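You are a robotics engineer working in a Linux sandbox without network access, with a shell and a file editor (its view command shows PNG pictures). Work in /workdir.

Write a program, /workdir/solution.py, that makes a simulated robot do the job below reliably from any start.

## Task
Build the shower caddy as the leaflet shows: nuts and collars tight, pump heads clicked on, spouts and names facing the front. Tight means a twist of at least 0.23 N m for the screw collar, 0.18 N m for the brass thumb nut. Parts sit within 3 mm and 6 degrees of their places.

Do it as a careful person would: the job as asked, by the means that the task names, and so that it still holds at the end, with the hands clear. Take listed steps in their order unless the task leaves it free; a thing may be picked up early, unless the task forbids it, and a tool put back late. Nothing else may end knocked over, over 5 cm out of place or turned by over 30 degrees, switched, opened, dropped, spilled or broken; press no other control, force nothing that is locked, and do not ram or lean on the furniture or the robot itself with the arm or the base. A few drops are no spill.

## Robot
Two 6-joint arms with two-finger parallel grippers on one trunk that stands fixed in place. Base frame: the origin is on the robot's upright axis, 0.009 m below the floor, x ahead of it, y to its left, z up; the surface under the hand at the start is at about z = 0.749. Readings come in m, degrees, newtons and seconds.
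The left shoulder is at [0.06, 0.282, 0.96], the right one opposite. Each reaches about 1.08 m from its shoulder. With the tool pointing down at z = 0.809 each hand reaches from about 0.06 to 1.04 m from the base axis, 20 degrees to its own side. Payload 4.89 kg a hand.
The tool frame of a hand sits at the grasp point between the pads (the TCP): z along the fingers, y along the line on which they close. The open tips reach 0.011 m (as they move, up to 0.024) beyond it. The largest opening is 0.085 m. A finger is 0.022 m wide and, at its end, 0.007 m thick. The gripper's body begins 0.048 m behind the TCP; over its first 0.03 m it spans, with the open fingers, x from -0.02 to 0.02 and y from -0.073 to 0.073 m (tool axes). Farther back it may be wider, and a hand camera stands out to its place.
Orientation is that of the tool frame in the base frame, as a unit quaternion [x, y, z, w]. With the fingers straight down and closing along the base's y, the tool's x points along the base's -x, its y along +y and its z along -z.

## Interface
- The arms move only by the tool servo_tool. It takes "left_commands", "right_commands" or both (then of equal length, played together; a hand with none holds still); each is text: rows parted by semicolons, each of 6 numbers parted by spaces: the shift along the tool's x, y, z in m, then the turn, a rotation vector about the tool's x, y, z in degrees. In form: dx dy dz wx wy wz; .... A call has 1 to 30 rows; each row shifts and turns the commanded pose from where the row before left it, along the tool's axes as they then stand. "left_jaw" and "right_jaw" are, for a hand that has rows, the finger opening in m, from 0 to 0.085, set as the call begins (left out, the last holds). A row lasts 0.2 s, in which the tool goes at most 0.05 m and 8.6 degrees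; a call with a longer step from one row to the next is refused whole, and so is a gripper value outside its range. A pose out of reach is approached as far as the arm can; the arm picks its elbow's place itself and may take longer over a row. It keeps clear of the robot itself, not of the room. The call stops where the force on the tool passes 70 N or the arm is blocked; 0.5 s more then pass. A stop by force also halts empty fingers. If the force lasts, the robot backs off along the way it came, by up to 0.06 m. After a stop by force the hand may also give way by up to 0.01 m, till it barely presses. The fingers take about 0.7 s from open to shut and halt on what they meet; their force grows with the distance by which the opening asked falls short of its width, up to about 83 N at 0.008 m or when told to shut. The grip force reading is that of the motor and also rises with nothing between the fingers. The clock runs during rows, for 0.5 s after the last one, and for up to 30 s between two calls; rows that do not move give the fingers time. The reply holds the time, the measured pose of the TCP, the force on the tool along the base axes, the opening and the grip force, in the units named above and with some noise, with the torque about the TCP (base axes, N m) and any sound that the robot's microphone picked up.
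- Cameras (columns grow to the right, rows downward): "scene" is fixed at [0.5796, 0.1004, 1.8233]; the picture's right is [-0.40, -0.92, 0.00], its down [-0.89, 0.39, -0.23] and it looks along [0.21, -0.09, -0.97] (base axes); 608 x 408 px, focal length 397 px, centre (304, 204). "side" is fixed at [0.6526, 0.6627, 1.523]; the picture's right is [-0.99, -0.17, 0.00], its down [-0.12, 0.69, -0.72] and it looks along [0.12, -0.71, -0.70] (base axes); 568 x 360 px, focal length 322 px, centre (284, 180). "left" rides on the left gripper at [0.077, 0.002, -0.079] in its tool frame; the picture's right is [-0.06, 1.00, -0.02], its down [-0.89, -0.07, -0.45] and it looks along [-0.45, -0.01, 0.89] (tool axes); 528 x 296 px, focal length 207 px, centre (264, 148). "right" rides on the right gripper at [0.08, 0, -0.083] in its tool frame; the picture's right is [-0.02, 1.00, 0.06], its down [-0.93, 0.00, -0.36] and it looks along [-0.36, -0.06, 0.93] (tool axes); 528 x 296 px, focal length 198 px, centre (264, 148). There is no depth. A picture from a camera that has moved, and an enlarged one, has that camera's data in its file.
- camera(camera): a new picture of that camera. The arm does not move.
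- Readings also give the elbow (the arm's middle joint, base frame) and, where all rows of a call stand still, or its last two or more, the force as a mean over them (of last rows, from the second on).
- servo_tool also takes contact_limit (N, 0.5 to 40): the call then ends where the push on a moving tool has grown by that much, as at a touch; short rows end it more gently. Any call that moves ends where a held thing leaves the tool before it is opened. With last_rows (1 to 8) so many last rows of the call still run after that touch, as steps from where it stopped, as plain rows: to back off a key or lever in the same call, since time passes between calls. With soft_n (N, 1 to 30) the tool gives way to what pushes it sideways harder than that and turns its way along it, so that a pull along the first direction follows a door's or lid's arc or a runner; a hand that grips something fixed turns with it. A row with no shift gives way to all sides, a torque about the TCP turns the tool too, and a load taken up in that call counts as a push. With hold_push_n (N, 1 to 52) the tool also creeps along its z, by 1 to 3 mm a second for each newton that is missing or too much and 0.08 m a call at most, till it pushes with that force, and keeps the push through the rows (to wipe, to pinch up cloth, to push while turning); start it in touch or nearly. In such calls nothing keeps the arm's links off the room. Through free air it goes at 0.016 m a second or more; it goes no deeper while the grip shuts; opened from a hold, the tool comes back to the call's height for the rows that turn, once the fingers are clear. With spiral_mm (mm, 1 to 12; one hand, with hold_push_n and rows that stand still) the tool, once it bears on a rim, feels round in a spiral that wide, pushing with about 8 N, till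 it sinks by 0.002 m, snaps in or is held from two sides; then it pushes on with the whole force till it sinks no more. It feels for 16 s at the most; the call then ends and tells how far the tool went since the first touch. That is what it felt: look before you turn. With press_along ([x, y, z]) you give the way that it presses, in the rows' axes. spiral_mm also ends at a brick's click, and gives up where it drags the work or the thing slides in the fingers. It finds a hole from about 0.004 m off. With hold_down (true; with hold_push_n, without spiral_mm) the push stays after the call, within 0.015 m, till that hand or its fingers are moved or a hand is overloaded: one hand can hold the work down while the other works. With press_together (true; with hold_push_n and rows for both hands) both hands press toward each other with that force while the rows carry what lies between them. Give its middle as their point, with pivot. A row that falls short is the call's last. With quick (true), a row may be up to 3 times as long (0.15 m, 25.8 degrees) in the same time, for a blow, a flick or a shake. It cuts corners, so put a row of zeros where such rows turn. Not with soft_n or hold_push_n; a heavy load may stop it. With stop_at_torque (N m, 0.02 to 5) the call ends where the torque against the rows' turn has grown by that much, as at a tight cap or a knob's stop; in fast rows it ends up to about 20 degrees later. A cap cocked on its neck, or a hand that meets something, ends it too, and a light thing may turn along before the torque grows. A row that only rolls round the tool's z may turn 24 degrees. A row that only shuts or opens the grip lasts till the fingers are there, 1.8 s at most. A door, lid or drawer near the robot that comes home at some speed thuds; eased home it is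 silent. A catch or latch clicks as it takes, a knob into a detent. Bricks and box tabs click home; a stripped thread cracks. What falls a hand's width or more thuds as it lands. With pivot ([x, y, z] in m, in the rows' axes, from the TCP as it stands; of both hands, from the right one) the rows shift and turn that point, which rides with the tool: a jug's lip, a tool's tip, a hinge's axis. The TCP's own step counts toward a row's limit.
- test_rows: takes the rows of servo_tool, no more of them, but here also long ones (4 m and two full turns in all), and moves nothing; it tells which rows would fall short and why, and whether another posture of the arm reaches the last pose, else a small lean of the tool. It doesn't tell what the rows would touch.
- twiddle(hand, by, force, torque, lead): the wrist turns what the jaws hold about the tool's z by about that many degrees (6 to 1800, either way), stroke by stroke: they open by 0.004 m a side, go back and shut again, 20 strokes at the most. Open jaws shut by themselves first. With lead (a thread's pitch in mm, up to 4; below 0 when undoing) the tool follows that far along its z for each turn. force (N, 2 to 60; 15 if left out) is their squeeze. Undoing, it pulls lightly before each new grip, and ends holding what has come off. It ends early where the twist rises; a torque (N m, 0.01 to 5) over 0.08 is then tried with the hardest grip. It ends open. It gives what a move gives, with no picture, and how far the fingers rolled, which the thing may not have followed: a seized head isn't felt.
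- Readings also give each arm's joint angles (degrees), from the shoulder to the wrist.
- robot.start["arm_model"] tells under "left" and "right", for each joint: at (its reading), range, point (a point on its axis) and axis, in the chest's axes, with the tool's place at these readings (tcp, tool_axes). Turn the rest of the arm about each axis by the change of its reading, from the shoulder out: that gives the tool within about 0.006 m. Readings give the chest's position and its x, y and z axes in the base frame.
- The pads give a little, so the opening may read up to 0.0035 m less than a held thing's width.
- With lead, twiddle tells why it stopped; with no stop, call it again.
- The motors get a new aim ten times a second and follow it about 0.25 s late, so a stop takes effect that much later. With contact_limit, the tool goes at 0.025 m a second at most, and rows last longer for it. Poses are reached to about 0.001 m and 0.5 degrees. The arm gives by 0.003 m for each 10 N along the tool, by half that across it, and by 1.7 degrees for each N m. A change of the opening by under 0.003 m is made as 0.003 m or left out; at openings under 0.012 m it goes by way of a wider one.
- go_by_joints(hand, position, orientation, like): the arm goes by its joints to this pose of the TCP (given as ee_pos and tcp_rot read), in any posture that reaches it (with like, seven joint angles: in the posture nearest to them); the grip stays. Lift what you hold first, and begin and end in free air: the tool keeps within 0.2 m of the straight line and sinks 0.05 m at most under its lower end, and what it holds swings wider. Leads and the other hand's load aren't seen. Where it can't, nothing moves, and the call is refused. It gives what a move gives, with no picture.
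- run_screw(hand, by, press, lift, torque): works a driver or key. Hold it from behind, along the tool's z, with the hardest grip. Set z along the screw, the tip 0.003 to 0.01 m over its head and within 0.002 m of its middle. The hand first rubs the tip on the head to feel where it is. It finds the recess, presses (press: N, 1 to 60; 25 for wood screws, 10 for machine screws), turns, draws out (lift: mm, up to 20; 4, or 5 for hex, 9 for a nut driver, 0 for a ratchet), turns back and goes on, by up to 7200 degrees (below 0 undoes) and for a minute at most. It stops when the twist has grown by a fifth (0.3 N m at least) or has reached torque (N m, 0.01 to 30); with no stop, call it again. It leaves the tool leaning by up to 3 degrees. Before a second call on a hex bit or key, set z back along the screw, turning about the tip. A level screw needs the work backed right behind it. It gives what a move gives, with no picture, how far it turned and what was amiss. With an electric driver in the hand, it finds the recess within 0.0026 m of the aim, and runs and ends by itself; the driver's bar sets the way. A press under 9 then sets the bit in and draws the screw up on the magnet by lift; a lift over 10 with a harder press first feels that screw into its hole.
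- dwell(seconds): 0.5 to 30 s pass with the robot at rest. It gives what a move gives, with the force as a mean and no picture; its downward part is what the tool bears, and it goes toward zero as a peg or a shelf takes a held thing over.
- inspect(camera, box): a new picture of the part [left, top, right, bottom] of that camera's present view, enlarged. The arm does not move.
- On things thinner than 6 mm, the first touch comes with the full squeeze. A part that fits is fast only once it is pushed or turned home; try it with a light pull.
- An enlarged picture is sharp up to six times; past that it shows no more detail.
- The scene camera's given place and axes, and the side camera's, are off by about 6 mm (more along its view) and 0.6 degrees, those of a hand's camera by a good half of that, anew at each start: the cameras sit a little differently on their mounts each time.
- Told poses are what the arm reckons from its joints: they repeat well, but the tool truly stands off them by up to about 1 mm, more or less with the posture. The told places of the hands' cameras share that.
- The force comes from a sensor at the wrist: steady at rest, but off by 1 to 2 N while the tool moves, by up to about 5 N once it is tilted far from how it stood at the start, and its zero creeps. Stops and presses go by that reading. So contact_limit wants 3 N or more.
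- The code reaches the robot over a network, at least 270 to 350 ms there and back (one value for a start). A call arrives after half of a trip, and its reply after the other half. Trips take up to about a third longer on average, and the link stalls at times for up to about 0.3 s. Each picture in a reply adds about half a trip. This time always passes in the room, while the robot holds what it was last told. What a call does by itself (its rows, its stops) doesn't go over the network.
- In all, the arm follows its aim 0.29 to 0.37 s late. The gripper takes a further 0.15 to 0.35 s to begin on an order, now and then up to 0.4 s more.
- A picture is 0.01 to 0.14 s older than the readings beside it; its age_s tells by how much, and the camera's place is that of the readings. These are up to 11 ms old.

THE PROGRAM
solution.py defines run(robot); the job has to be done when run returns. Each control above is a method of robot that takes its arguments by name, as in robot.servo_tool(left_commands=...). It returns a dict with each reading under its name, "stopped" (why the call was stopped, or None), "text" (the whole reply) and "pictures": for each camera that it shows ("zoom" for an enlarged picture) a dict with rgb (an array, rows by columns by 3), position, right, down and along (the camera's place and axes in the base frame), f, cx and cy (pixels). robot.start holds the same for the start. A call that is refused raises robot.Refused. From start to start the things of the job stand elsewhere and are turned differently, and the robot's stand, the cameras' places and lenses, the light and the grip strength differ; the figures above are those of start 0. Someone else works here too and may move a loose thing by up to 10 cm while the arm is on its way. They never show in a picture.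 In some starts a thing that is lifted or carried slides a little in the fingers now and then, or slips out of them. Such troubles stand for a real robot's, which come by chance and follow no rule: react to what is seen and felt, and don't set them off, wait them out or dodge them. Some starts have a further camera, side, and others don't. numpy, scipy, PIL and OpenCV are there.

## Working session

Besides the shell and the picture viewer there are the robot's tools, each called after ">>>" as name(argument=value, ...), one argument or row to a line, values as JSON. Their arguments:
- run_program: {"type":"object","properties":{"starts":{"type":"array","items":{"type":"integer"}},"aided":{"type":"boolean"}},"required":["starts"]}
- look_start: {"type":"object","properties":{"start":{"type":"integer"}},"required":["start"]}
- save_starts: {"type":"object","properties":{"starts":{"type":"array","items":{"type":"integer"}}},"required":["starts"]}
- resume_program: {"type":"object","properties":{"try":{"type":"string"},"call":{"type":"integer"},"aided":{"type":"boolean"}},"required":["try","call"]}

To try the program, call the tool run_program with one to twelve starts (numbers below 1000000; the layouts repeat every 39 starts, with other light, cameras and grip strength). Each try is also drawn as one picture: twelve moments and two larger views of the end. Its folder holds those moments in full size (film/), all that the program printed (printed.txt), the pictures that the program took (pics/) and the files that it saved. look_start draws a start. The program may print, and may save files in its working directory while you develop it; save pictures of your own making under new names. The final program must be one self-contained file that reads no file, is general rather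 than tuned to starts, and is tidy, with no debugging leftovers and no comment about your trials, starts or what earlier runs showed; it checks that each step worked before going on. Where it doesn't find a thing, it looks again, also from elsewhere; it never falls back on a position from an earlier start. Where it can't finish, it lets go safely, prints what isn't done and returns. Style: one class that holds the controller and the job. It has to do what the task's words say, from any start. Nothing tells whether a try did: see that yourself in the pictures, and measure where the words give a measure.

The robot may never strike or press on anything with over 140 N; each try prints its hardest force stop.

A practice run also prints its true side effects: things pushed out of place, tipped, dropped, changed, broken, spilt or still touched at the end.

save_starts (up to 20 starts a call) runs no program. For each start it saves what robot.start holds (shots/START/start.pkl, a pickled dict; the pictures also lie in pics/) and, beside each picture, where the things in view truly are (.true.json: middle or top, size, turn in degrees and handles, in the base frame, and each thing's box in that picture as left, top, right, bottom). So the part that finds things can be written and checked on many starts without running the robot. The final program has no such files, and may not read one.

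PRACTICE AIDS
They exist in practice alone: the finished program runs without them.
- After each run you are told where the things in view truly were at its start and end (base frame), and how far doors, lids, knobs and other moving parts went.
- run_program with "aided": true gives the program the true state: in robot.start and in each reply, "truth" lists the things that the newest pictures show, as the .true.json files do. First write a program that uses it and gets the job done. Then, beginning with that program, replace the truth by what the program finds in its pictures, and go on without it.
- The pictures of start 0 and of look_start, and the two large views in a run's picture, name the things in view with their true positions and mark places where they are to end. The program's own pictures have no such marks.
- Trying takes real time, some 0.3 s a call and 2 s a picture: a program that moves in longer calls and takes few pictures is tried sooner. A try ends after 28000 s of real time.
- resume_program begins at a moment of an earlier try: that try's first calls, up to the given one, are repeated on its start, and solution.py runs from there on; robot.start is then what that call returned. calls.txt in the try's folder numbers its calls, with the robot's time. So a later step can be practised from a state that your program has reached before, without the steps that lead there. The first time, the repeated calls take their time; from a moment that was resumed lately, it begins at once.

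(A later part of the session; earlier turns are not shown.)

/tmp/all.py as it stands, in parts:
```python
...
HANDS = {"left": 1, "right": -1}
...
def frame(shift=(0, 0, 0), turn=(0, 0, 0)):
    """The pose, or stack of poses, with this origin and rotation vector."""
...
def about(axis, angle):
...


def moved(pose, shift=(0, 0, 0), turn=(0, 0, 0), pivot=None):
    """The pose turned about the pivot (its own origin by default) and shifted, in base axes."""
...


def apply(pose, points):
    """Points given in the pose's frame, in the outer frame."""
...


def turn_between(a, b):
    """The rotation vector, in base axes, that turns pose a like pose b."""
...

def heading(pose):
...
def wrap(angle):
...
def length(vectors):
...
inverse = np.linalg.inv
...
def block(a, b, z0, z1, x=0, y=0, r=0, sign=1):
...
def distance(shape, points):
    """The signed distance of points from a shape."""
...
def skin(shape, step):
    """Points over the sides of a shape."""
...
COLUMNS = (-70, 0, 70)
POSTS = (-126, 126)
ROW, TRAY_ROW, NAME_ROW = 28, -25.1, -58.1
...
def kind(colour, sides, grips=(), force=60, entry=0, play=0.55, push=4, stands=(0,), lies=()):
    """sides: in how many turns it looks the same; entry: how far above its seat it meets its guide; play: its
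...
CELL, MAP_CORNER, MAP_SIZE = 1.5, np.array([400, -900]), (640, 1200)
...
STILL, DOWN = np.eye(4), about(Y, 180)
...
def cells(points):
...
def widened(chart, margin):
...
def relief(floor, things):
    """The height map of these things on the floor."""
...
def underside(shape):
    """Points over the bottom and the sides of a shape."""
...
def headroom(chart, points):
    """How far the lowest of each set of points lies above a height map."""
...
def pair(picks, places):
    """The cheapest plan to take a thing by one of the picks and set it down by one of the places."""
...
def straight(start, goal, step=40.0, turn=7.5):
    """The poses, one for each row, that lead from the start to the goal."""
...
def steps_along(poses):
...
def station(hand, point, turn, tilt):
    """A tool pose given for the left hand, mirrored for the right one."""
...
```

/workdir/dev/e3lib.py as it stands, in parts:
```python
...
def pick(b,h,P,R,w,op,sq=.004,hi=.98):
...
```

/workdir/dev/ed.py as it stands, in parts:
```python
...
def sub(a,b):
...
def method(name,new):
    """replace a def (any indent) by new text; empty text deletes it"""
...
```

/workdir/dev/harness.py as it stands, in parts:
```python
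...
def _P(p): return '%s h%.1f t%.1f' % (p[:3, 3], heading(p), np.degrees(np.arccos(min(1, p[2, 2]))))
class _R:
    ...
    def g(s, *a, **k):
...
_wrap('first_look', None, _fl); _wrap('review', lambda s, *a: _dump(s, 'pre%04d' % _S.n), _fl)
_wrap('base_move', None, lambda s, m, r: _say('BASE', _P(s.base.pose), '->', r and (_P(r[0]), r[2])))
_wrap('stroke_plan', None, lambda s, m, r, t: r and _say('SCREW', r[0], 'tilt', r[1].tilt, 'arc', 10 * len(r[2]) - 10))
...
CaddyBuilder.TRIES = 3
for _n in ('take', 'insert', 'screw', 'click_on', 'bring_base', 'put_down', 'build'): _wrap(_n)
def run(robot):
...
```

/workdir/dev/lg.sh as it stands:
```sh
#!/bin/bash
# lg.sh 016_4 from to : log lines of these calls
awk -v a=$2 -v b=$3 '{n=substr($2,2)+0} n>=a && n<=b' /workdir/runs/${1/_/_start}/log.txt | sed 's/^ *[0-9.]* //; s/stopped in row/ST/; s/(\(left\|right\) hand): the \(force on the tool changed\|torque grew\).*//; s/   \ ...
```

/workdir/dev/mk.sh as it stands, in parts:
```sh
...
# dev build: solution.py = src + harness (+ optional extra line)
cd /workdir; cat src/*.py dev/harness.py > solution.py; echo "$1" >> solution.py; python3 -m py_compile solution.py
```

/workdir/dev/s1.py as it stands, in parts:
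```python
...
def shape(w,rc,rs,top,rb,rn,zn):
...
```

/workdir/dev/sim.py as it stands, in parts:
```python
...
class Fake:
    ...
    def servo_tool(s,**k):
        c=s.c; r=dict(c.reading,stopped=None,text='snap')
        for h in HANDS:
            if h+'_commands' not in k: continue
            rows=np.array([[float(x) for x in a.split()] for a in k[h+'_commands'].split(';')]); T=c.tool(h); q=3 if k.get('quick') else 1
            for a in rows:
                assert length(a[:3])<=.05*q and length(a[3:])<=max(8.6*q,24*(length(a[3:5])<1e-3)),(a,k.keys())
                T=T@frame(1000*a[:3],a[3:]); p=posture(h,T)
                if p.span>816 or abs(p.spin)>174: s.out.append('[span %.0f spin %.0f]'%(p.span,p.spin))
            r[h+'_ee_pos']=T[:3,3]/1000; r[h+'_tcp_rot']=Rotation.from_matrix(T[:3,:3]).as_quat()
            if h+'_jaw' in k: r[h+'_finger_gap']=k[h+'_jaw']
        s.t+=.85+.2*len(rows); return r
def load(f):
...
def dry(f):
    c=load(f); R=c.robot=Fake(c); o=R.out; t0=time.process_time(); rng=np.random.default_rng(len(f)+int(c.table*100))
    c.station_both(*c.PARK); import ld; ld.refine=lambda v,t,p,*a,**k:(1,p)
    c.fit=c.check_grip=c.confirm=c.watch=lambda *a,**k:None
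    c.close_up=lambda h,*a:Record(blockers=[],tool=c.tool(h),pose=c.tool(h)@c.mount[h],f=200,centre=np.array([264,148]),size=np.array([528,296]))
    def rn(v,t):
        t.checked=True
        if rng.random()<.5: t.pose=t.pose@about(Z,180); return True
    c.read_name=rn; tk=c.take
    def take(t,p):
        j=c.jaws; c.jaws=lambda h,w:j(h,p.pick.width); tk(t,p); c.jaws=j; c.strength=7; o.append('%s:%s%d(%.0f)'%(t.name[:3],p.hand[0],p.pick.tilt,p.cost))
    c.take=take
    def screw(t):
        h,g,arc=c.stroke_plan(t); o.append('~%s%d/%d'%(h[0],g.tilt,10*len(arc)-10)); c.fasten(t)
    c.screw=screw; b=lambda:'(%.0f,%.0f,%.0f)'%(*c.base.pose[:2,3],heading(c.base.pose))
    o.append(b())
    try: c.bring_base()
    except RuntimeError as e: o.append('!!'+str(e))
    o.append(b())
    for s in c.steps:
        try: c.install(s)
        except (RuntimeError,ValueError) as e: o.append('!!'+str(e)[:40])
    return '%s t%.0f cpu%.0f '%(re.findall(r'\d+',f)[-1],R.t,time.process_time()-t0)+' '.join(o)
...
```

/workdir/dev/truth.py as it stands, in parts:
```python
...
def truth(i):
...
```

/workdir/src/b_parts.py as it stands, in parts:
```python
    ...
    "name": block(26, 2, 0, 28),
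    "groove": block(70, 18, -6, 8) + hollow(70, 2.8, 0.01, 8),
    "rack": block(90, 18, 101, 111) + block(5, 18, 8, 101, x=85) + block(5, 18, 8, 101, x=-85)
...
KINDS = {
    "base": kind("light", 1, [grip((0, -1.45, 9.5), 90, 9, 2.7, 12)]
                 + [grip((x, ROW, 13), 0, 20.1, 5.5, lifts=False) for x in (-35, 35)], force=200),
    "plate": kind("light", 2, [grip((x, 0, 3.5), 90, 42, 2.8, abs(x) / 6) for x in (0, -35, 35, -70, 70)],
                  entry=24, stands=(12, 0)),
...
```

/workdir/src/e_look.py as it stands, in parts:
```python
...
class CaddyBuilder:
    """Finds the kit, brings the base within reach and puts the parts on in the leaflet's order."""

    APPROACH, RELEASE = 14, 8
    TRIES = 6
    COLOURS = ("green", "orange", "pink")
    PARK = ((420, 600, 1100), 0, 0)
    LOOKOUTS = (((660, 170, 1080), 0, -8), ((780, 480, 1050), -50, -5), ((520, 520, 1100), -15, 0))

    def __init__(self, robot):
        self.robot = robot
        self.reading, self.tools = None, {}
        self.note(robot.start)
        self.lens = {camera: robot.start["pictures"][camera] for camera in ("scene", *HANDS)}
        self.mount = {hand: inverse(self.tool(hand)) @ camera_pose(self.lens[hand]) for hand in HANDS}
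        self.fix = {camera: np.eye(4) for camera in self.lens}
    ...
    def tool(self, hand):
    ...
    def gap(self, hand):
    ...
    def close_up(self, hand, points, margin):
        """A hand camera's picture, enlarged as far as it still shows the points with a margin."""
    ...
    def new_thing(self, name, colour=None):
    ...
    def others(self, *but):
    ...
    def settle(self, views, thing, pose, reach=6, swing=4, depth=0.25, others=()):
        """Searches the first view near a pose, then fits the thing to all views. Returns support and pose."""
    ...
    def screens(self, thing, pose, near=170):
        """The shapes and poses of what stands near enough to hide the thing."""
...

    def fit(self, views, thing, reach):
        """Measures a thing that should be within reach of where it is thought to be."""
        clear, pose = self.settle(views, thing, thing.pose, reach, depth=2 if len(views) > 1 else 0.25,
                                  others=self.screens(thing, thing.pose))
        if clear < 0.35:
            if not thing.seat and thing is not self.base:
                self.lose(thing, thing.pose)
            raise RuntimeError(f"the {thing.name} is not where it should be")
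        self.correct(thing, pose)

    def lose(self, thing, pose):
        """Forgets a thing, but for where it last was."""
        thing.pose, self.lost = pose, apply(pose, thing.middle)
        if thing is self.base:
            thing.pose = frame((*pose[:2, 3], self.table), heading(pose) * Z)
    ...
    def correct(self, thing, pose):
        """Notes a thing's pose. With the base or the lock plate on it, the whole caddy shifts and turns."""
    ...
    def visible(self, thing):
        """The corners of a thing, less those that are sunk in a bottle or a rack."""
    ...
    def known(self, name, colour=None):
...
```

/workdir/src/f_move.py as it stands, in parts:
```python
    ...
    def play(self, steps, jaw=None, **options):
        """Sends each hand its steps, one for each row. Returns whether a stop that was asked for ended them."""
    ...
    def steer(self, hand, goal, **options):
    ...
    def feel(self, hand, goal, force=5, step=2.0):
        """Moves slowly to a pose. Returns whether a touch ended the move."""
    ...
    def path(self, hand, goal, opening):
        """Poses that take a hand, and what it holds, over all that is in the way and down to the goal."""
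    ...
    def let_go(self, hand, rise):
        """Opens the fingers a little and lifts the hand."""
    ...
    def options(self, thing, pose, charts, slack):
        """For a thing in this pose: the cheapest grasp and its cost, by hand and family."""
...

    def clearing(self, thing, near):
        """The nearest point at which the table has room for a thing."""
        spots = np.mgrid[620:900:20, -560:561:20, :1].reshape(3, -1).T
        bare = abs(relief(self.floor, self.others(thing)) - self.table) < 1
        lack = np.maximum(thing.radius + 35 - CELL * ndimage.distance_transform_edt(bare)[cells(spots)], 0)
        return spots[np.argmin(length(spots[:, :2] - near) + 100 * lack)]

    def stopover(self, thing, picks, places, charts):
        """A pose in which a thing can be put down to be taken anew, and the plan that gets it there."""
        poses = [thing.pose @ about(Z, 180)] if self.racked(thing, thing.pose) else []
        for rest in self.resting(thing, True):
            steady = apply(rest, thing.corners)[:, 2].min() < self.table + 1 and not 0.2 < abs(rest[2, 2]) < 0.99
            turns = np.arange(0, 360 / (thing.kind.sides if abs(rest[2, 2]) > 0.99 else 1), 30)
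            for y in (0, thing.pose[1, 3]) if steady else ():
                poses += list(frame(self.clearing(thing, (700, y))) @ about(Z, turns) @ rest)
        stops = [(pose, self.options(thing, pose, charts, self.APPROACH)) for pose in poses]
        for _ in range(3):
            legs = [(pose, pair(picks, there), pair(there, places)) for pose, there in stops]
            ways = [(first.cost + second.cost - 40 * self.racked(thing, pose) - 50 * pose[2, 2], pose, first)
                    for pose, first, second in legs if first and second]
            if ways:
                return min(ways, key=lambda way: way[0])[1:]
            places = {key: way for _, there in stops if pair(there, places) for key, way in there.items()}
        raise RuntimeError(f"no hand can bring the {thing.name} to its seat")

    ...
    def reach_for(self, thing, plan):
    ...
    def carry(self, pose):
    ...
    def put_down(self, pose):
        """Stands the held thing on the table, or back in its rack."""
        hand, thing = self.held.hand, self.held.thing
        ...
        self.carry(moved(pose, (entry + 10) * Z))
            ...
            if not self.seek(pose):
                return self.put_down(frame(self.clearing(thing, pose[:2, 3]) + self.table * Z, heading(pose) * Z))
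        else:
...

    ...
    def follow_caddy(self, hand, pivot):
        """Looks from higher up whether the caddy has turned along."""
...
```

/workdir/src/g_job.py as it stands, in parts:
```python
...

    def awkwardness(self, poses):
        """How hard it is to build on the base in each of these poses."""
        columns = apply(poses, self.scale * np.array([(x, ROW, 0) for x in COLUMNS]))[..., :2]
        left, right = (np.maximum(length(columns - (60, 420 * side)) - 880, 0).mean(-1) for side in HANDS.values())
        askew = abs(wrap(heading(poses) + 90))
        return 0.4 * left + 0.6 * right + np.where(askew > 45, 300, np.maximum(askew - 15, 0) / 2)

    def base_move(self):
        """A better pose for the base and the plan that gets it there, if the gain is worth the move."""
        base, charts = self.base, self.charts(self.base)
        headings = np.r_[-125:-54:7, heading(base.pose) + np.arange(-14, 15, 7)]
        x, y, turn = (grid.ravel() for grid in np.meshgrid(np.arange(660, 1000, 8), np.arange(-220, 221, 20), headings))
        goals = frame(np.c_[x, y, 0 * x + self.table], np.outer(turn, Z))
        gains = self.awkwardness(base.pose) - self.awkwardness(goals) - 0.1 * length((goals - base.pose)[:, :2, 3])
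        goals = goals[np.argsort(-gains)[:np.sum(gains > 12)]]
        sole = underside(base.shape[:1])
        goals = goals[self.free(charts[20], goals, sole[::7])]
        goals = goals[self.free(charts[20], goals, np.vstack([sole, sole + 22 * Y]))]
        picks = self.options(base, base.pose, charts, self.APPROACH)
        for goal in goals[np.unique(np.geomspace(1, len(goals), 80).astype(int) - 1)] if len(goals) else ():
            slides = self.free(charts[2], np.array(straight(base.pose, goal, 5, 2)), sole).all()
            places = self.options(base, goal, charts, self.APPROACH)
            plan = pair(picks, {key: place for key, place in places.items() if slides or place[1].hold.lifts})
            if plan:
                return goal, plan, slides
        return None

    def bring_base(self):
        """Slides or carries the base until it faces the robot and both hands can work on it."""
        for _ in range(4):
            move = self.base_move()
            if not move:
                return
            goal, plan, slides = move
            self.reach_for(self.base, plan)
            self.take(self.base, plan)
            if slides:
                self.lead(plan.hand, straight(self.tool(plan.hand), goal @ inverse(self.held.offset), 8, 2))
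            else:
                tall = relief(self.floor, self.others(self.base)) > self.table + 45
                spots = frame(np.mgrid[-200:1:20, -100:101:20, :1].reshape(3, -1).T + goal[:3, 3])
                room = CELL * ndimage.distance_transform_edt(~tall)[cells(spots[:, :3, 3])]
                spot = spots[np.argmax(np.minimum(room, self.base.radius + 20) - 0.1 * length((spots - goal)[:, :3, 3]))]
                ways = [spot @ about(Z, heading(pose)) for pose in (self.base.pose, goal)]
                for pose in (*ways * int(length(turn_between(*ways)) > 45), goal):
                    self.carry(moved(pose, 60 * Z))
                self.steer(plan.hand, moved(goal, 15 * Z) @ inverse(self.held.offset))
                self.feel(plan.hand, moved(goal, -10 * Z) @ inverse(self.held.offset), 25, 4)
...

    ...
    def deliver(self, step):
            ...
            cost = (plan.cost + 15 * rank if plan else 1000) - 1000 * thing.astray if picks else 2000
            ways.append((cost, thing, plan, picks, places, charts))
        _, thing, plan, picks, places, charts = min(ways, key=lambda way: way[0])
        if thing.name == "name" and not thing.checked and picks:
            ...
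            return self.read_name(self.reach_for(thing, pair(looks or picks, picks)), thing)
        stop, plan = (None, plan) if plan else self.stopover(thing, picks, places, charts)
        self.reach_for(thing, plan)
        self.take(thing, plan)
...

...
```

```bash
cd /workdir/dev && grep -h "LOOK\|!!!" ../runs/020_start{21,23,25,33,10,30,8,9}/log.txt | cut -c1-160; ./lg.sh 020_8 33 97 | grep -v "^#[0-9]* [lr] " | cut -c1-200; python3 sim.py ../runs/020_start{21,23,25,33,10,30,8,9}/ov/first.pkl; python3 top.py ../runs/020_start{21,33,25,23}/ov/first.pkl
```

```text
  23.7 #32 LOOK s=0.9276 z=732.7 missing [] []
  23.4 #32 LOOK s=1.0605 z=740.6 missing [] []
  24.2 #32 LOOK s=0.9316 z=731.1 missing [] []
  25.2 #32 LOOK s=0.9414 z=733.5 missing [] []
  22.2 #32 LOOK s=0.9361 z=731.3 missing [] []
  24.2 #32 LOOK s=1.0262 z=729.6 missing [] []
  24.6 #32 LOOK s=1.0665 z=743.4 missing [] []
  84.1 #46 !!! fit RuntimeError('the base is not where it should be')
 116.3 #80 LOOK s=1.0665 z=743.4 missing [] []
  23.8 #32 LOOK s=0.9949 z=735.2 missing [] ['bottle 0.45', 'bottle 0.48', 'pump 0.50', 'pump 0.50', 'pump 0.48', 'collar 0.49', 'collar 0.43', 'head 0.46', 'he
#36 fit base light 0.85 [921. -156.5 742.6] h-124.6 t0.0 moved [-0.5 0.1 -0.7] [0. -0. 0.] [36, 34]
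#38 feel False [0.2 0.2 -0.8]
#46 !!! fit RuntimeError('the base is not where it should be')
#46 fit base light 0.24 [868. -140. 743.4] h-90.0 t0.0 moved [0. 0. 0.] [0. 0. 0.] [44, 46]
#80 FOLLOW [20.2 2.6 0.2] [0.1 -0.1 -19.1]
#80 LOOK s=1.0665 z=743.4 missing [] []
#80 BASE [888.2 -137.4 743.6] h-109.1 t0.1 -> ('[868. -140. 743.4] h-90.0 t0.0', np.True_)
#80 HOVER base light [888.2 -137.4 743.6] h-109.1 t0.1 right tilt 0 closing 180 180 at [37.3 29.9 13.9] cost 1
#84 fit base light 0.85 [887.7 -136.8 743.1] h-109.1 t0.1 moved [-0.5 0.5 -0.5] [-0. -0. -0.] [84, 82]
#86 feel False [0.7 -0.2 -0.1]
#94 fit base light 0.40 [877.4 -138.4 743.2] h-97.0 t0.0 moved [9.4 1.6 -0.2] [0. 0. -7.] [92, 94]
#94 BASE [877.4 -138.4 743.2] h-97.0 t0.0 -> None
#97 END real 221 cpu 37
21 t423 cpu11 (1006,101,92) bas:l-20(13) (964,80,92) !!no hand can bring the tray to its seat bot:l-30(15) bot:l-20(11) bot:l-15(8) pla:l-30(30) nut:l-30(17) ~r-30/110 nut:l-10(5) ~l-10/150 pum:r-35(19) pum:r-45(23) pum:r-50(31) col:l-25(19) ~r-40/100 col:l-20(14) ~l-20/100 col:l-40(28) ~l-15/130 hea:l30(23) hea:l-20(16) hea:l15(15) !!no hand can bring the name to its seat !!no hand can bring the name to its seat !!no hand can bring the name to its seat
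23 t540 cpu7 (967,-117,-82) bas:r-25(13) (924,-120,-89) tra:r0(9) bot:l-45(23) bot:l-50(33) bot:r-45(36) pla:r45(39) nut:l-30(15) ~l-40/110 nut:r-15(8) ~r-15/140 pum:r-35(18) pum:r-25(15) pum:r-20(12) col:r-35(22) ~r-30/100 col:r-20(16) ~r-25/110 col:r-15(14) ~r-20/130 hea:r-40(20) hea:r-25(19) hea:r-20(10) nam:r-15(8) nam:r-15(17) nam:r0(30) nam:r-15(17)
25 t601 cpu9 (957,161,-92) bas:l-20(10) (924,40,-85) tra:l-25(16) bot:l-20(10) bot:l-30(16) bot:l-40(22) pla:l-35(36) nut:l-15(8) ~l-15/140 nut:r-25(13) ~r-30/110 pum:r-50(25) pum:r-40(20) pum:r-35(18) col:l-20(14) ~l-20/110 col:l-25(18) ~l-30/40 col:r-30(19) ~r-40/100 hea:l-20(15) hea:l-25(15) hea:l-35(18) nam:r0(30) nam:l-20(12) nam:r0(5) nam:l-20(21) nam:r-15(27)
33 t476 cpu8 (952,-9,-97) (952,-9,-97) tra:r-35(27) bot:l-35(24) bot:l-40(22) bot:l-50(29) pla:r50(48) nut:l-30(15) ~l-45/110 nut:r-20(10) ~r-30/130 pum:r-50(29) pum:r-40(22) pum:r-30(18) col:l-35(22) ~l-45/90 col:r-35(24) ~l-40/40 col:r-30(19) ~r-45/120 hea:l-35(18) hea:l-40(24) hea:l-45(26) !!no hand can bring the name to its seat !!no hand can bring the name to its seat nam:r-20(10)
10 t582 cpu10 (928,-199,-90) bas:r-10(5) (804,-220,-97) tra:r0(3) bot:l-30(15) bot:r-30(15) bot:r-25(13) pla:r0(3) nut:r0(0) ~r0/300 nut:r0(0) ~r0/300 pum:r0(1) pum:r0(1) pum:r0(0) col:l-25(19) ~r0/300 col:r-10(10) ~r0/300 col:r0(5) ~r0/300 hea:r-5(3) hea:r0(0) hea:r0(0) nam:r0(40) nam:r-20(14) nam:r0(5) nam:l-20(33) nam:r-20(19)
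30 t556 cpu9 (929,-141,-109) bas:r-10(6) (900,-120,-109) tra:r0(2) bot:l-40(20) bot:l-45(23) bot:l-50(34) pla:r-20(14) nut:r-35(18) ~l-50/100 nut:r0(0) ~r0/300 pum:r-30(15) pum:r-20(11) pum:r-10(6) col:r-25(17) ~r-25/100 col:r-15(12) ~r-25/150 col:r-30(35) ~r0/300 hea:l-40(20) hea:r-20(10) hea:l0(2) hea:r-10(5) nam:r-15(8) nam:r-20(19) nam:r-20(19)
8 t514 cpu7 (921,-157,-125) bas:r-5(4) (868,-140,-90) tra:r0(3) bot:l-30(16) bot:l-50(33) bot:l-50(36) pla:r0(14) nut:l-20(10) ~r-25/130 nut:r0(0) ~r0/300 pum:r-20(11) pum:r-15(8) pum:r-10(6) col:r-15(12) ~r-20/140 col:r-30(20) ~r0/300 col:r-5(8) ~r0/300 hea:r-15(9) hea:r-10(5) hea:r-15(8) nam:r-20(14) nam:r-15(17) nam:r-15(17)
9 t559 cpu7 (915,-29,-87) bas:r-20(10) (868,-40,-94) tra:r0(3) bot:l-20(11) bot:l-25(13) bot:l-35(18) pla:r-30(18) nut:l-15(8) ~l-20/150 nut:r-5(3) ~r0/300 pum:r-30(15) pum:r-20(10) pum:r-15(8) col:l-20(14) ~l-25/140 col:r-15(12) ~r-20/140 col:r-10(9) ~r0/300 hea:l-20(17) hea:r-15(9) hea:r-10(5) nam:r-15(8) nam:r-20(19) nam:r-10(32)
```

View /workdir/view/a.png

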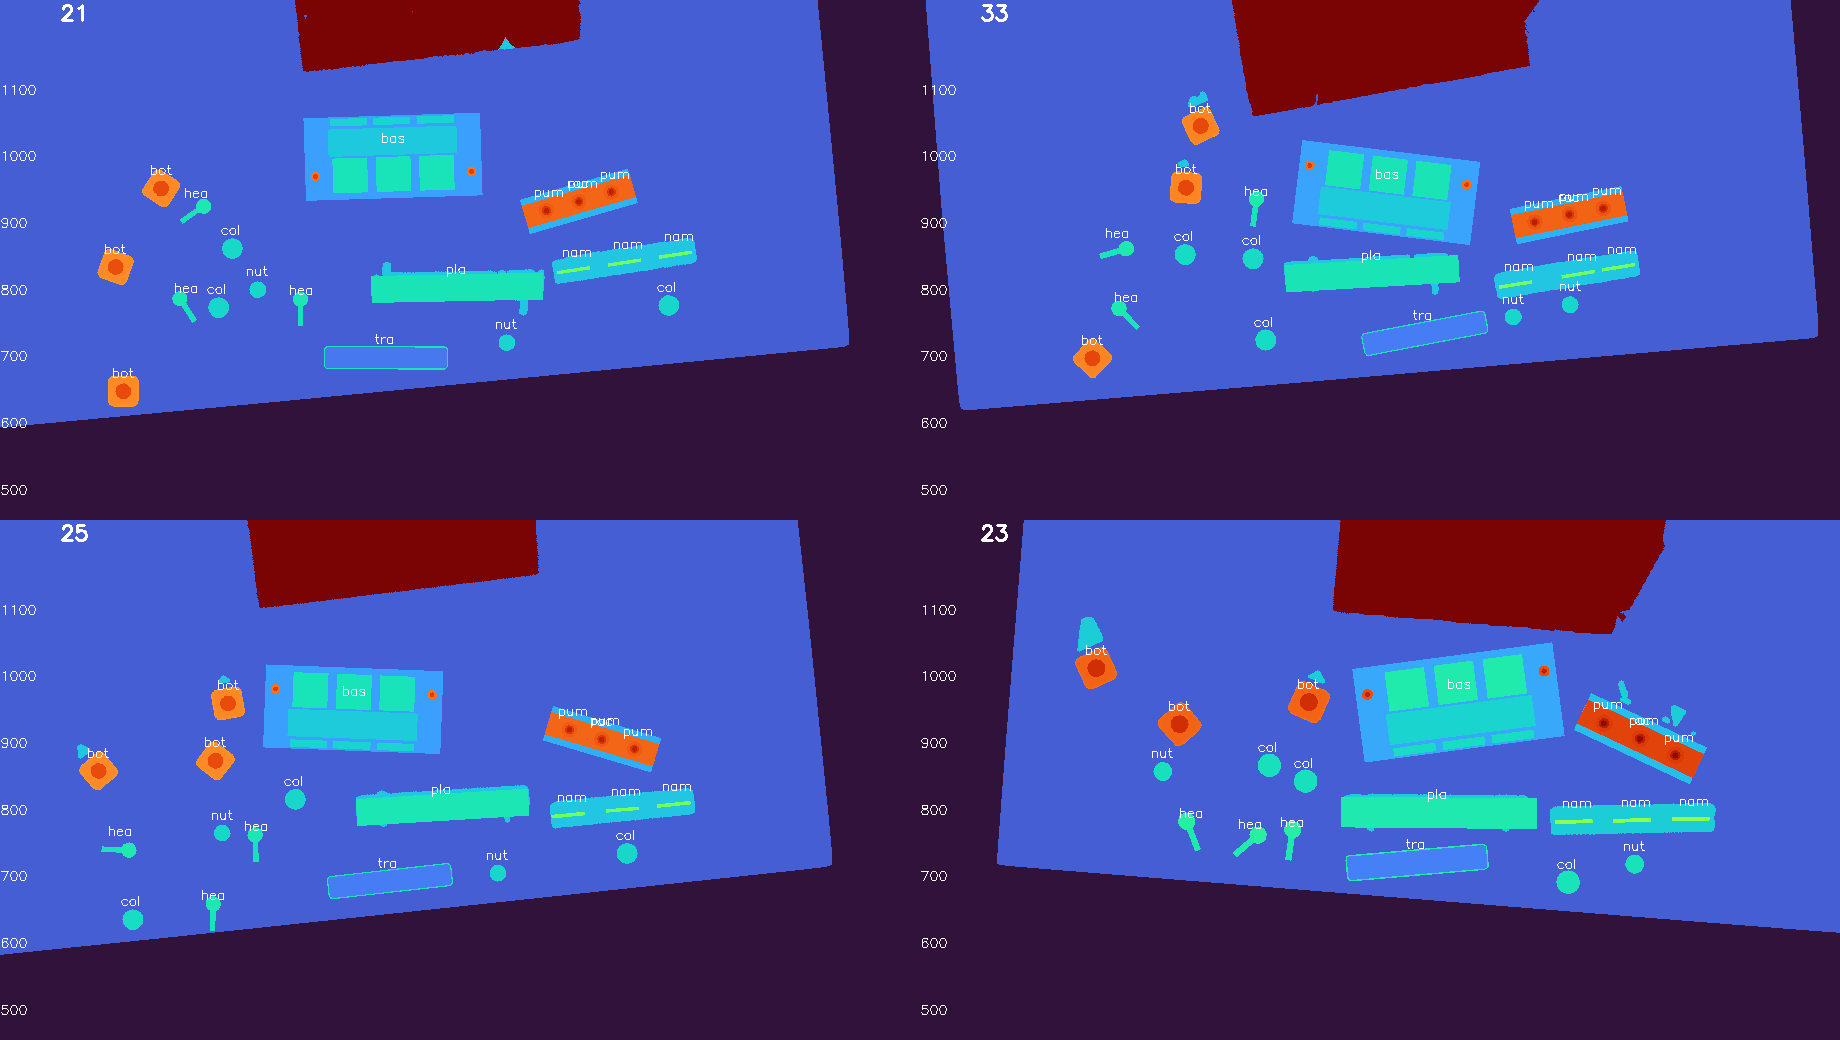

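```bash
cd /workdir/dev && cp -r ../src src_020
cat > p8.py <<'EOF'
from ed import *
sub('''    "groove": block(70''','''    "caddy": block(142, 66, 0, 34) + block(96, 26, 34, 176, y=ROW) + block(139, 13, 34, 130, y=ROW),
    "groove": block(70''')
sub('''    "base": kind("light", 1, [grip((0, -1.45, 9.5), 90, 9, 2.7, 12)]
                 + [grip((x, ROW, 13), 0, 20.1, 5.5, lifts=False) for x in (-35, 35)], force=200),
''','''    "base": kind("light", 1, [grip((0, -1.45, 9.5), 90, 9, 2.7)]
                 + [grip((x, ROW, 95), range(0, 180, 20), 14, 12) for x in POSTS], force=200, entry=40),
    "caddy": kind("light", 1),
''')
method('grip','''
def grip(point, closing, width, room, cost=0, flip=0):
    """A pinch at a point, along each closing direction, that may reach `room` past it; with flip 180 from below."""
    return Record(point=np.array(point, float), closing=np.atleast_1d(closing), width=width, room=room,
                  cost=cost, flip=flip)
''')
sub('''    COLOURS = ("green", "orange", "pink")
''','''    COLOURS = ("green", "orange", "pink")
    MOVABLE = ("tray", "bottle", "nut", "collar", "head")
''')
method('station_both','''
    def lead_both(self, ways, jaw=None, **options):
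        return self.play({hand: steps_along([self.tool(hand), *ways[hand]]) for hand in HANDS}, jaw, **options)

    def station_both(self, *place):
        self.lead_both({hand: self.path(hand, station(hand, *place), 85) for hand in HANDS}, 85)
''')
method('charts','''
    def charts(self, *but, planned=()):
        chart = relief(self.floor, [*self.others(*but), *planned])
        return {margin: widened(chart, margin) for margin in (2, 5, 10, 20)}
''')
method('free','')
method('clearing','''
    def clearings(self, thing, poses, near, planned=()):
        """Each of these poses over the origin, shifted to the nearest point where the table has room for the thing."""
        spots = np.mgrid[600:900:12, -600:601:12, :1].reshape(3, -1).T
        heights = relief(self.floor, [*self.others(thing), *planned]) - self.table
        low, tall, edge = (CELL * ndimage.distance_transform_edt(bare)
                           for bare in (heights < 1, heights < 60, heights > -1))
        lack = np.maximum(38 - np.min([low, tall - 45, 2.5 * edge], axis=0), 0)
        costs = [length(spots[:, :2] - near) + 30 * lack[cells(spots[:, None] + outline)].max(1)
                 for outline in apply(poses, skin(thing.shape, 16))]
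        return list(moved(poses, spots[np.argmin(costs, axis=1)]))
''')
sub("def stopover(self, thing, picks, places, charts):","def stopover(self, thing, picks, places, planned=()):")
sub("poses += list(frame(self.clearing(thing, (700, y))) @ about(Z, turns) @ rest)","poses += self.clearings(thing, about(Z, turns) @ rest, (700, y), planned)\n        charts = self.charts(thing, planned=planned)")
sub("return self.put_down(frame(self.clearing(thing, pose[:2, 3]) + self.table * Z, heading(pose) * Z))",
    "return self.put_down(*self.clearings(thing, frame([self.table * Z], heading(pose) * Z), pose[:2, 3]))")
sub("ways.append((cost, thing, plan, picks, places, charts))","ways.append((cost, thing, plan, picks, places))")
sub("_, thing, plan, picks, places, charts = min","_, thing, plan, picks, places = min")
sub("self.stopover(thing, picks, places, charts)\n","self.stopover(thing, picks, places)\n")
method('awkwardness','''
    def awkwardness(self, poses):
        """How hard it is to build on the base in each of these poses, or to turn it round first."""
        points = apply(poses, self.scale * np.array([(0, 0, 0), *((x, ROW, 0) for x in COLUMNS)]))[..., :2]
        left, right = (np.maximum(length(points - (60, 420 * side)) - 880, 0) for side in HANDS.values())
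        askew = abs(wrap(heading(poses) + 90))
        building = (0.4 * left + 0.6 * right)[..., 1:].mean(-1) + np.maximum(askew - 15, 0) / 2
        return np.where(askew > 45, 300 + 5 * np.minimum(left, right)[..., 0], building)

    def distance_from_caddy(self, poses, thing):
        """How far a thing lies from the built caddy in each of these poses."""
        return distance(self.new_thing("caddy").shape, apply(inverse(poses) @ thing.pose, skin(thing.shape, 40))).min(-1)

    def base_goals(self):
        """Some poses that it is worth moving the base to, the best first."""
        base, movable = self.base, [thing for thing in self.things if thing.name in self.MOVABLE]
        headings = np.r_[-125:-54:7, heading(base.pose) + np.arange(-14, 15, 7)]
        x, y, turn = (grid.ravel() for grid in np.meshgrid(range(660, 1000, 8), range(-220, 261, 20), headings))
        goals = frame(np.c_[x, y, 0 * x + self.table], np.outer(turn, Z))
        chart, sole = self.charts(base, *movable)[20], underside(base.shape[:1])
        for points in (sole[::9], sole):
            borne = np.all(self.floor[cells(apply(goals, 0.7 * points))] > self.table - 1, axis=-1)
            goals = goals[borne & (headroom(chart, apply(goals, points)) > -1)]
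        lifted = headroom(self.floor, apply((goals + base.pose) / 2, sole)) < -1
        effort = 0.1 * length((goals - base.pose)[:, :2, 3]) + 35 * lifted
        effort += 15 * sum(self.distance_from_caddy(goals, thing) < 20 for thing in movable)
        gains = self.awkwardness(base.pose) - self.awkwardness(goals) - effort
        goals = goals[np.argsort(-gains)[:np.sum(gains > 12)]]
        return goals[np.unique(np.geomspace(1, len(goals), 80).astype(int) - 1)] if len(goals) else []

    def in_the_way(self, caddy):
        """The parts that a planned caddy would cover or keep the hands from."""
        gaps = [(thing, self.distance_from_caddy(caddy.pose, thing)) for thing in self.others(self.base)]
        return [thing for thing, gap in gaps if gap < 15 or gap < 90 and thing.kind.grips and not self.options(
            thing, thing.pose, self.charts(self.base, thing, planned=[caddy]), self.APPROACH + 4)]

    def base_plans(self, goal, charts):
        """Plans that bring the base to a pose: for both hands at its posts or, to turn it round, for one at its middle."""
        picks, places = (self.options(self.base, pose, charts, self.APPROACH) for pose in (self.base.pose, goal))
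        middle, *posts = self.base.kind.grips
        if length(turn_between(self.base.pose, goal)) > 45:
            return [pair({key: pick for key, pick in picks.items() if pick[1].hold is middle and pick[1].cost < 6}, places)]
        posts.sort(key=lambda post: -apply(goal, post.point)[1])
        return [pair({key: pick for key, pick in picks.items() if key[0] == hand and pick[1].hold is post}, places)
                for hand, post in zip(HANDS, posts)]
''')
method('base_move','''
    def base_move(self):
        """The best move of the base that can be made: where to, with what out of the way, how and how high."""
        caddy, charts = self.new_thing("caddy"), self.charts(self.base)
        for caddy.pose in self.base_goals():
            way = np.array(straight(self.base.pose, caddy.pose, 5, 2))
            hurdle = -headroom(charts[2], apply(way, underside(self.base.shape[:1]))).min()
            in_the_way = self.in_the_way(caddy)
            if all(thing.name in self.MOVABLE for thing in in_the_way):
                plans = self.base_plans(caddy.pose, charts)
                if all(plans) and (hurdle < 40 or len(plans) == 1):
                    return Record(caddy=caddy, in_the_way=in_the_way, plans=plans, lift=(hurdle + 25) * (hurdle > 2))
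        return None

    def set_aside(self, thing, caddy):
        picks = self.options(thing, thing.pose, self.charts(thing), self.APPROACH)
        stop, plan = self.stopover(thing, picks, picks, [caddy])
        self.reach_for(thing, plan)
        self.take(thing, plan)
        self.put_down(stop)

    def haul(self, goal, plans, lift):
        """Slides or carries the base to a pose with a hand at each post."""
        base, holds, width = self.base, {plan.hand: plan.pick.pose for plan in plans}, plans[0].pick.width

        def ways(poses):
            return {hand: np.array(poses) @ holds[hand] for hand in HANDS}

        above = moved(base.pose, 55 * Z)
        self.lead_both({hand: self.path(hand, above @ holds[hand], 85) for hand in HANDS}, width + 2 * self.APPROACH)
        self.fit([self.close_up(hand, self.visible(base), 17) for hand in HANDS], base, 14)
        if self.lead_both(ways(straight(above, moved(base.pose, 52 * Z)) + straight(moved(base.pose, 52 * Z), base.pose, 4)),
                          contact_limit=8):
            raise RuntimeError("the fingers met something beside the posts")
        self.play({hand: [STILL] for hand in HANDS}, 0)
        if any(abs(self.gap(hand) - width + 1) > 3.5 for hand in HANDS):
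            raise RuntimeError("the posts are not between the fingers")
        holds = {hand: inverse(base.pose) @ self.tool(hand) for hand in HANDS}
        goal = moved(goal, (base.pose - goal)[2, 3] * Z)
        start, end = moved(base.pose, (lift + 2) * Z), moved(goal, (lift + 2) * Z)
        try:
            self.lead_both(ways(straight(base.pose, start, 6) + straight(start, end, 10, 2)))
        finally:
            heights = {hand: (self.tool(hand) - goal @ holds[hand])[2, 3] for hand in HANDS}
            self.lead_both({hand: straight(self.tool(hand), moved(self.tool(hand), -min(heights.values()) * Z), 4)
                            for hand in HANDS})
        base.pose = goal
        self.play({hand: [STILL] for hand in HANDS}, width + 2 * self.APPROACH)
        self.lead_both(ways(straight(goal, moved(goal, 55 * Z), 20)))

    def turn_round(self, goal, plan):
        """Lifts the base by its middle, turns it where nothing tall is near, and sets it down in a pose."""
        self.reach_for(self.base, plan)
        self.take(self.base, plan)
        tall = relief(self.floor, self.others(self.base)) > self.table + 45
        spots = frame(np.mgrid[-200:101:20, -100:101:20, :1].reshape(3, -1).T + goal[:3, 3])
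        room = np.minimum(CELL * ndimage.distance_transform_edt(~tall)[cells(spots[:, :3, 3])], self.base.radius + 20)
        spot = spots[np.argmax(room - 0.1 * length((spots - goal)[:, :3, 3]))]
        for pose in (spot @ about(Z, heading(self.base.pose)), spot @ about(Z, heading(goal)), goal):
            self.carry(moved(pose, 60 * Z))
        self.steer(plan.hand, moved(goal, 15 * Z) @ inverse(self.held.offset))
        self.feel(plan.hand, moved(goal, -10 * Z) @ inverse(self.held.offset), 25, 4)
        self.base.pose = goal
        self.let_go(plan.hand, 30)
''')
method('bring_base','''
    def bring_base(self):
        """Moves the base until it faces the robot and both hands can work on it."""
        for _ in range(4):
            move = self.base_move()
            if not move:
                return
            for thing in move.in_the_way:
                self.set_aside(thing, move.caddy)
            if len(move.plans) == 1:
                self.turn_round(move.caddy.pose, *move.plans)
            else:
                self.haul(move.caddy.pose, move.plans, move.lift)
            self.follow_caddy(move.plans[0].hand, self.base.pose[:3, 3])
''')
method('fit','''
    def fit(self, views, thing, reach):
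        """Measures a thing that should be within reach of where it is thought to be."""
        freedom = (2 if len(views) > 1 else 0.25, self.screens(thing, thing.pose))
        clear, pose = self.settle(views, thing, thing.pose, reach, 4, *freedom)
        if clear < 0.6:
            wider = self.settle(views, thing, thing.pose, 22, 16, *freedom)
            clear, pose = wider if wider[0] > max(clear + 0.12, 0.5) else (clear, pose)
        if clear < 0.35:
            if not thing.seat and thing is not self.base:
                self.lose(thing, thing.pose)
            raise RuntimeError(f"the {thing.name} is not where it should be")
        self.correct(thing, pose)
''')
EOF
python3 p8.py
python3 - <<'EOF'
import re
s=open('harness.py').read()
s=s.replace("r and (_P(r[0]), r[2])))","r and (_P(r.caddy.pose), [t.name for t in r.in_the_way], [(p.hand, p.pick.tilt) for p in r.plans], r.lift)))")
open('harness.py','w').write(s)
s=open('sim.py').read()
s=s.replace("c.fit=c.check_grip=","c.find_caddy=c.fit=c.check_grip=").replace("r[h+'_finger_gap']=k[h+'_jaw']","r[h+'_finger_gap']=k[h+'_jaw'] or .013")
s=s.replace("    o.append(b())\n    try: c.bring_base()","    hl=c.haul; c.haul=lambda g,p,l:(hl(g,p,l),o.append('HAUL%s^%.0f%s'%([int(q.pick.tilt) for q in p],l,b())))\n    o.append(b())\n    try: c.bring_base()")
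s=s.replace("    o.append(b())\n    for s in","    o.append(b()); pickle.dump({k:getattr(c,k) for k in ('scale','table','floor','things','base')},open('/tmp/b%s.pkl'%re.findall(r'\\d+',f)[-1],'wb'))\n    for s in")
open('sim.py','w').write(s)
EOF
for i in 21 23 25 33 10 30 8 9; do cp ../runs/020_start$i/ov/first.pkl /tmp/c$i.pkl; done; mkdir -p looks; cp /tmp/c*.pkl looks/; time python3 sim.py looks/c{21,23,25,33,30,14}.pkl; python3 top.py /tmp/b{21,33,25,23}.pkl
```

```text
21 t809 cpu43 (1006,101,92) col:l0(0) hea:l-15(12) nut:l0(0) HAUL[-20, -35]^39(916,220,106) tra:r0(1) col:l0(0) hea:l0(0) nut:l-10(7) bas:l-10(13) (700,220,-90) tra:r-5(3) bot:l0(0) bot:l0(0) bot:l-10(6) pla:l0(3) nut:l-10(7) ~l0/300 nut:r0(0) ~l0/300 pum:r-30(17) pum:r-20(10) pum:r-20(11) col:l0(4) ~l0/300 col:l0(4) ~l0/300 col:r-5(8) ~l0/300 hea:l0(0) hea:l0(0) hea:l10(11) nam:r0(13) nam:r-20(15) nam:r0(6) nam:l-20(20) nam:r-20(19)
23 t562 cpu8 (967,-117,-82) HAUL[-30, -30]^0(924,-120,-89) (924,-120,-89) tra:r0(9) bot:l-45(23) bot:l-50(33) bot:r-45(36) pla:r45(39) nut:l-30(15) ~l-40/110 nut:r-15(8) ~r-15/140 pum:r-35(18) pum:r-25(15) pum:r-20(12) col:r-35(22) ~r-30/100 col:r-20(16) ~r-25/110 col:r-15(14) ~r-20/130 hea:r-40(20) hea:r-25(19) hea:r-20(10) nam:r30(35) nam:r-15(17) nam:r0(30) nam:r-15(17)
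25 t670 cpu15 (957,161,-92) tra:r0(1) HAUL[-20, -45]^42(692,140,-83) (692,140,-83) tra:r0(1) bot:l0(0) bot:l0(1) bot:l-10(6) pla:r0(15) nut:l0(1) ~l0/300 nut:r0(0) ~l0/300 pum:r-15(8) pum:r-10(5) pum:r-5(3) col:l0(4) ~l0/300 col:l0(4) ~l0/300 col:r0(4) ~l0/300 hea:l0(2) hea:l0(0) hea:l0(0) nam:r0(30) nam:r-20(10) nam:r0(9) nam:l-25(22) nam:r0(2) nam:r-25(24)
33 t510 cpu14 (952,-9,-97) col:l0(0) HAUL[-30, -20]^43(716,180,-90) (716,180,-90) tra:l0(3) bot:l-35(24) bot:l0(0) bot:l-10(5) pla:l0(3) nut:l-15(10) ~l0/300 nut:r0(0) ~r0/300 pum:r-30(16) pum:r-15(11) pum:r-10(6) col:l0(4) ~l0/300 col:l0(4) ~l0/300 col:l5(7) ~l0/300 hea:l0(0) hea:l0(1) hea:l-10(5) !!no hand can bring the name to its seat !!no hand can bring the name to its seat nam:r0(2) nam:l-15(9)
30 t630 cpu14 (929,-141,-109) HAUL[-50, 0]^0(900,-120,-109) (900,-120,-109) tra:r0(2) bot:l-40(20) bot:l-45(23) bot:l-50(34) pla:r-20(14) nut:r-35(18) ~l-50/100 nut:r0(0) ~r0/300 pum:r-30(15) pum:r-20(11) pum:r-10(6) col:r-25(17) ~r-25/100 col:r-15(12) ~r-25/150 col:r-30(35) ~r0/300 hea:l-40(20) hea:r-20(10) hea:l0(2) hea:r-10(5) nam:r-15(8) nam:r-5(4) nam:l-20(20) nam:r-10(8) nam:r-20(21)
14 t610 cpu10 (904,24,-105) (904,24,-105) tra:r-20(13) bot:l-20(11) bot:l-25(13) bot:l-25(15) pla:r-35(26) nut:l-20(10) ~l-35/130 nut:r-10(5) ~r0/300 pum:l-40(22) pum:r-35(18) pum:r-20(12) col:l-25(17) ~l-25/110 col:l-25(17) ~l-25/100 col:r-20(14) ~r-30/140 hea:l-25(13) hea:l-25(13) hea:l-30(21) nam:r0(30) nam:r-25(20) nam:r0(6) nam:l-20(20) nam:r-20(19)
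real	0m53.753s
user	1m41.639s
sys	0m2.294s
```

View /workdir/view/a.png

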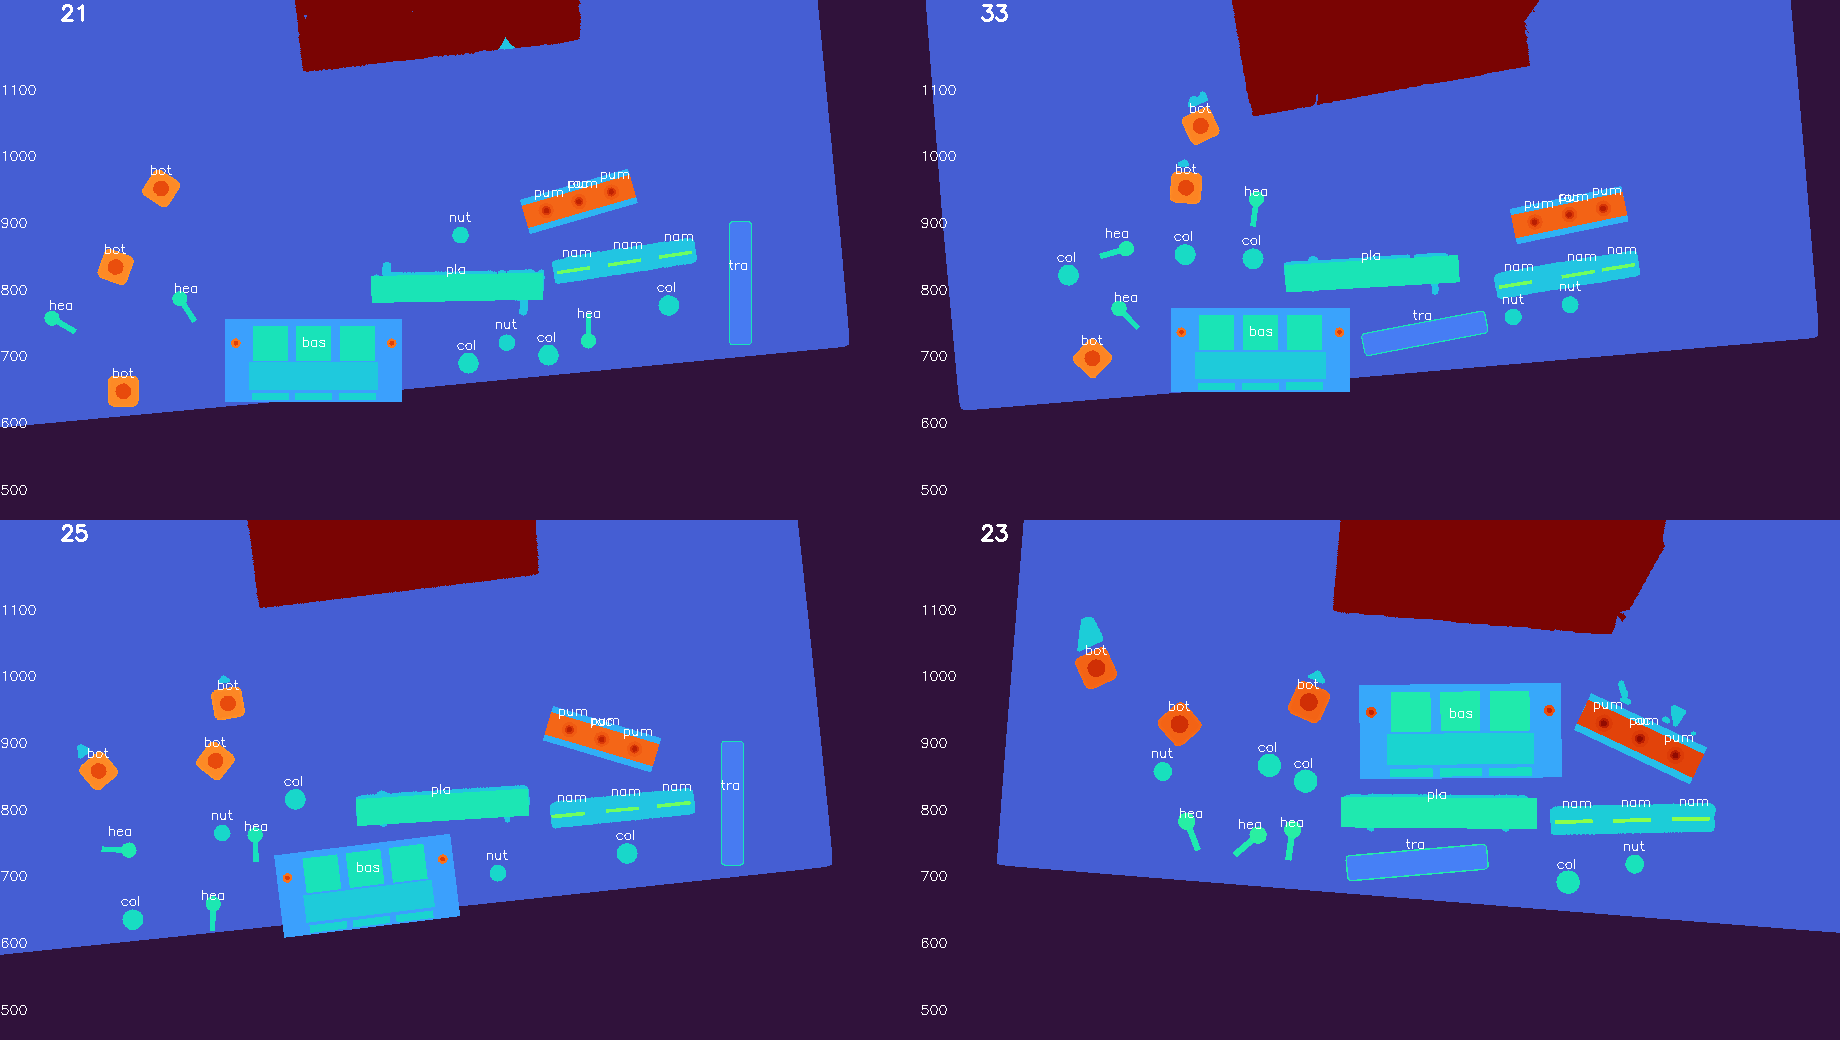

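```bash
cd /workdir/dev && cat truth.py; cat > a.py <<'EOF'
from sim import *
for i in range(40):
    T=truth(i)
    if i==0: print(list(T[0].items()) if isinstance(T,list) else list(T.items())[0])
    items=[(t['name'],t) for t in T] if isinstance(T,list) else list(T.items())
    P=lambda w:np.array([t['middle'] for n,t in items if w in n])*1000
    N=P('name plate'); N=N[np.argsort(N[:,1])]; U=P('tube pump')
    print(i,length(np.diff(N,axis=0)).round(0),np.round(min(length((U-n)[:,:2]).min() for n in N)),end=' | ')
    if i in(0,39): print(N[:,:2].ravel(),P('bottle')[:,:2].ravel())
c=load('/tmp/b33.pkl')
for t in c.known('name'):
    o=c.options(t,t.pose,c.charts(t),14); print(t.colour,t.pose[:2,3],sorted({(k[0][0],int(g.closing%180),int(g.tilt)) for k,(x,g) in o.items()})[:30])
EOF
python3 a.py
```

```text
import json,glob,pickle,numpy as np
def truth(i):
    out=[]
    for f in sorted(glob.glob(f'/workdir/shots/{i}/pics/*.true.json')):
        for t in json.load(open(f))['things']:
            if not any(o['name']==t['name'] and o.get('centre')==t.get('centre') for o in out): out.append(t)
    return out
def start(i): return pickle.load(open(f'/workdir/shots/{i}/start.pkl','rb'))
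[('name', 'caddy base'), ('centre', [0.898, -0.05, 0.816]), ('size', [0.293, 0.136, 0.134]), ('yaw', -103.0), ('tilt', 0), ('foot_top_z', [0.749, 0.883]), ('box', [35, 191, 196, 273])]Traceback (most recent call last):
  File "/workdir/dev/a.py", line 7, in <module>
    N=P('name plate'); N=N[np.argsort(N[:,1])]; U=P('tube pump')
  File "/workdir/dev/a.py", line 6, in <lambda>
    P=lambda w:np.array([t['middle'] for n,t in items if w in n])*1000
                         ~^^^^^^^^^^
KeyError: 'middle'
```

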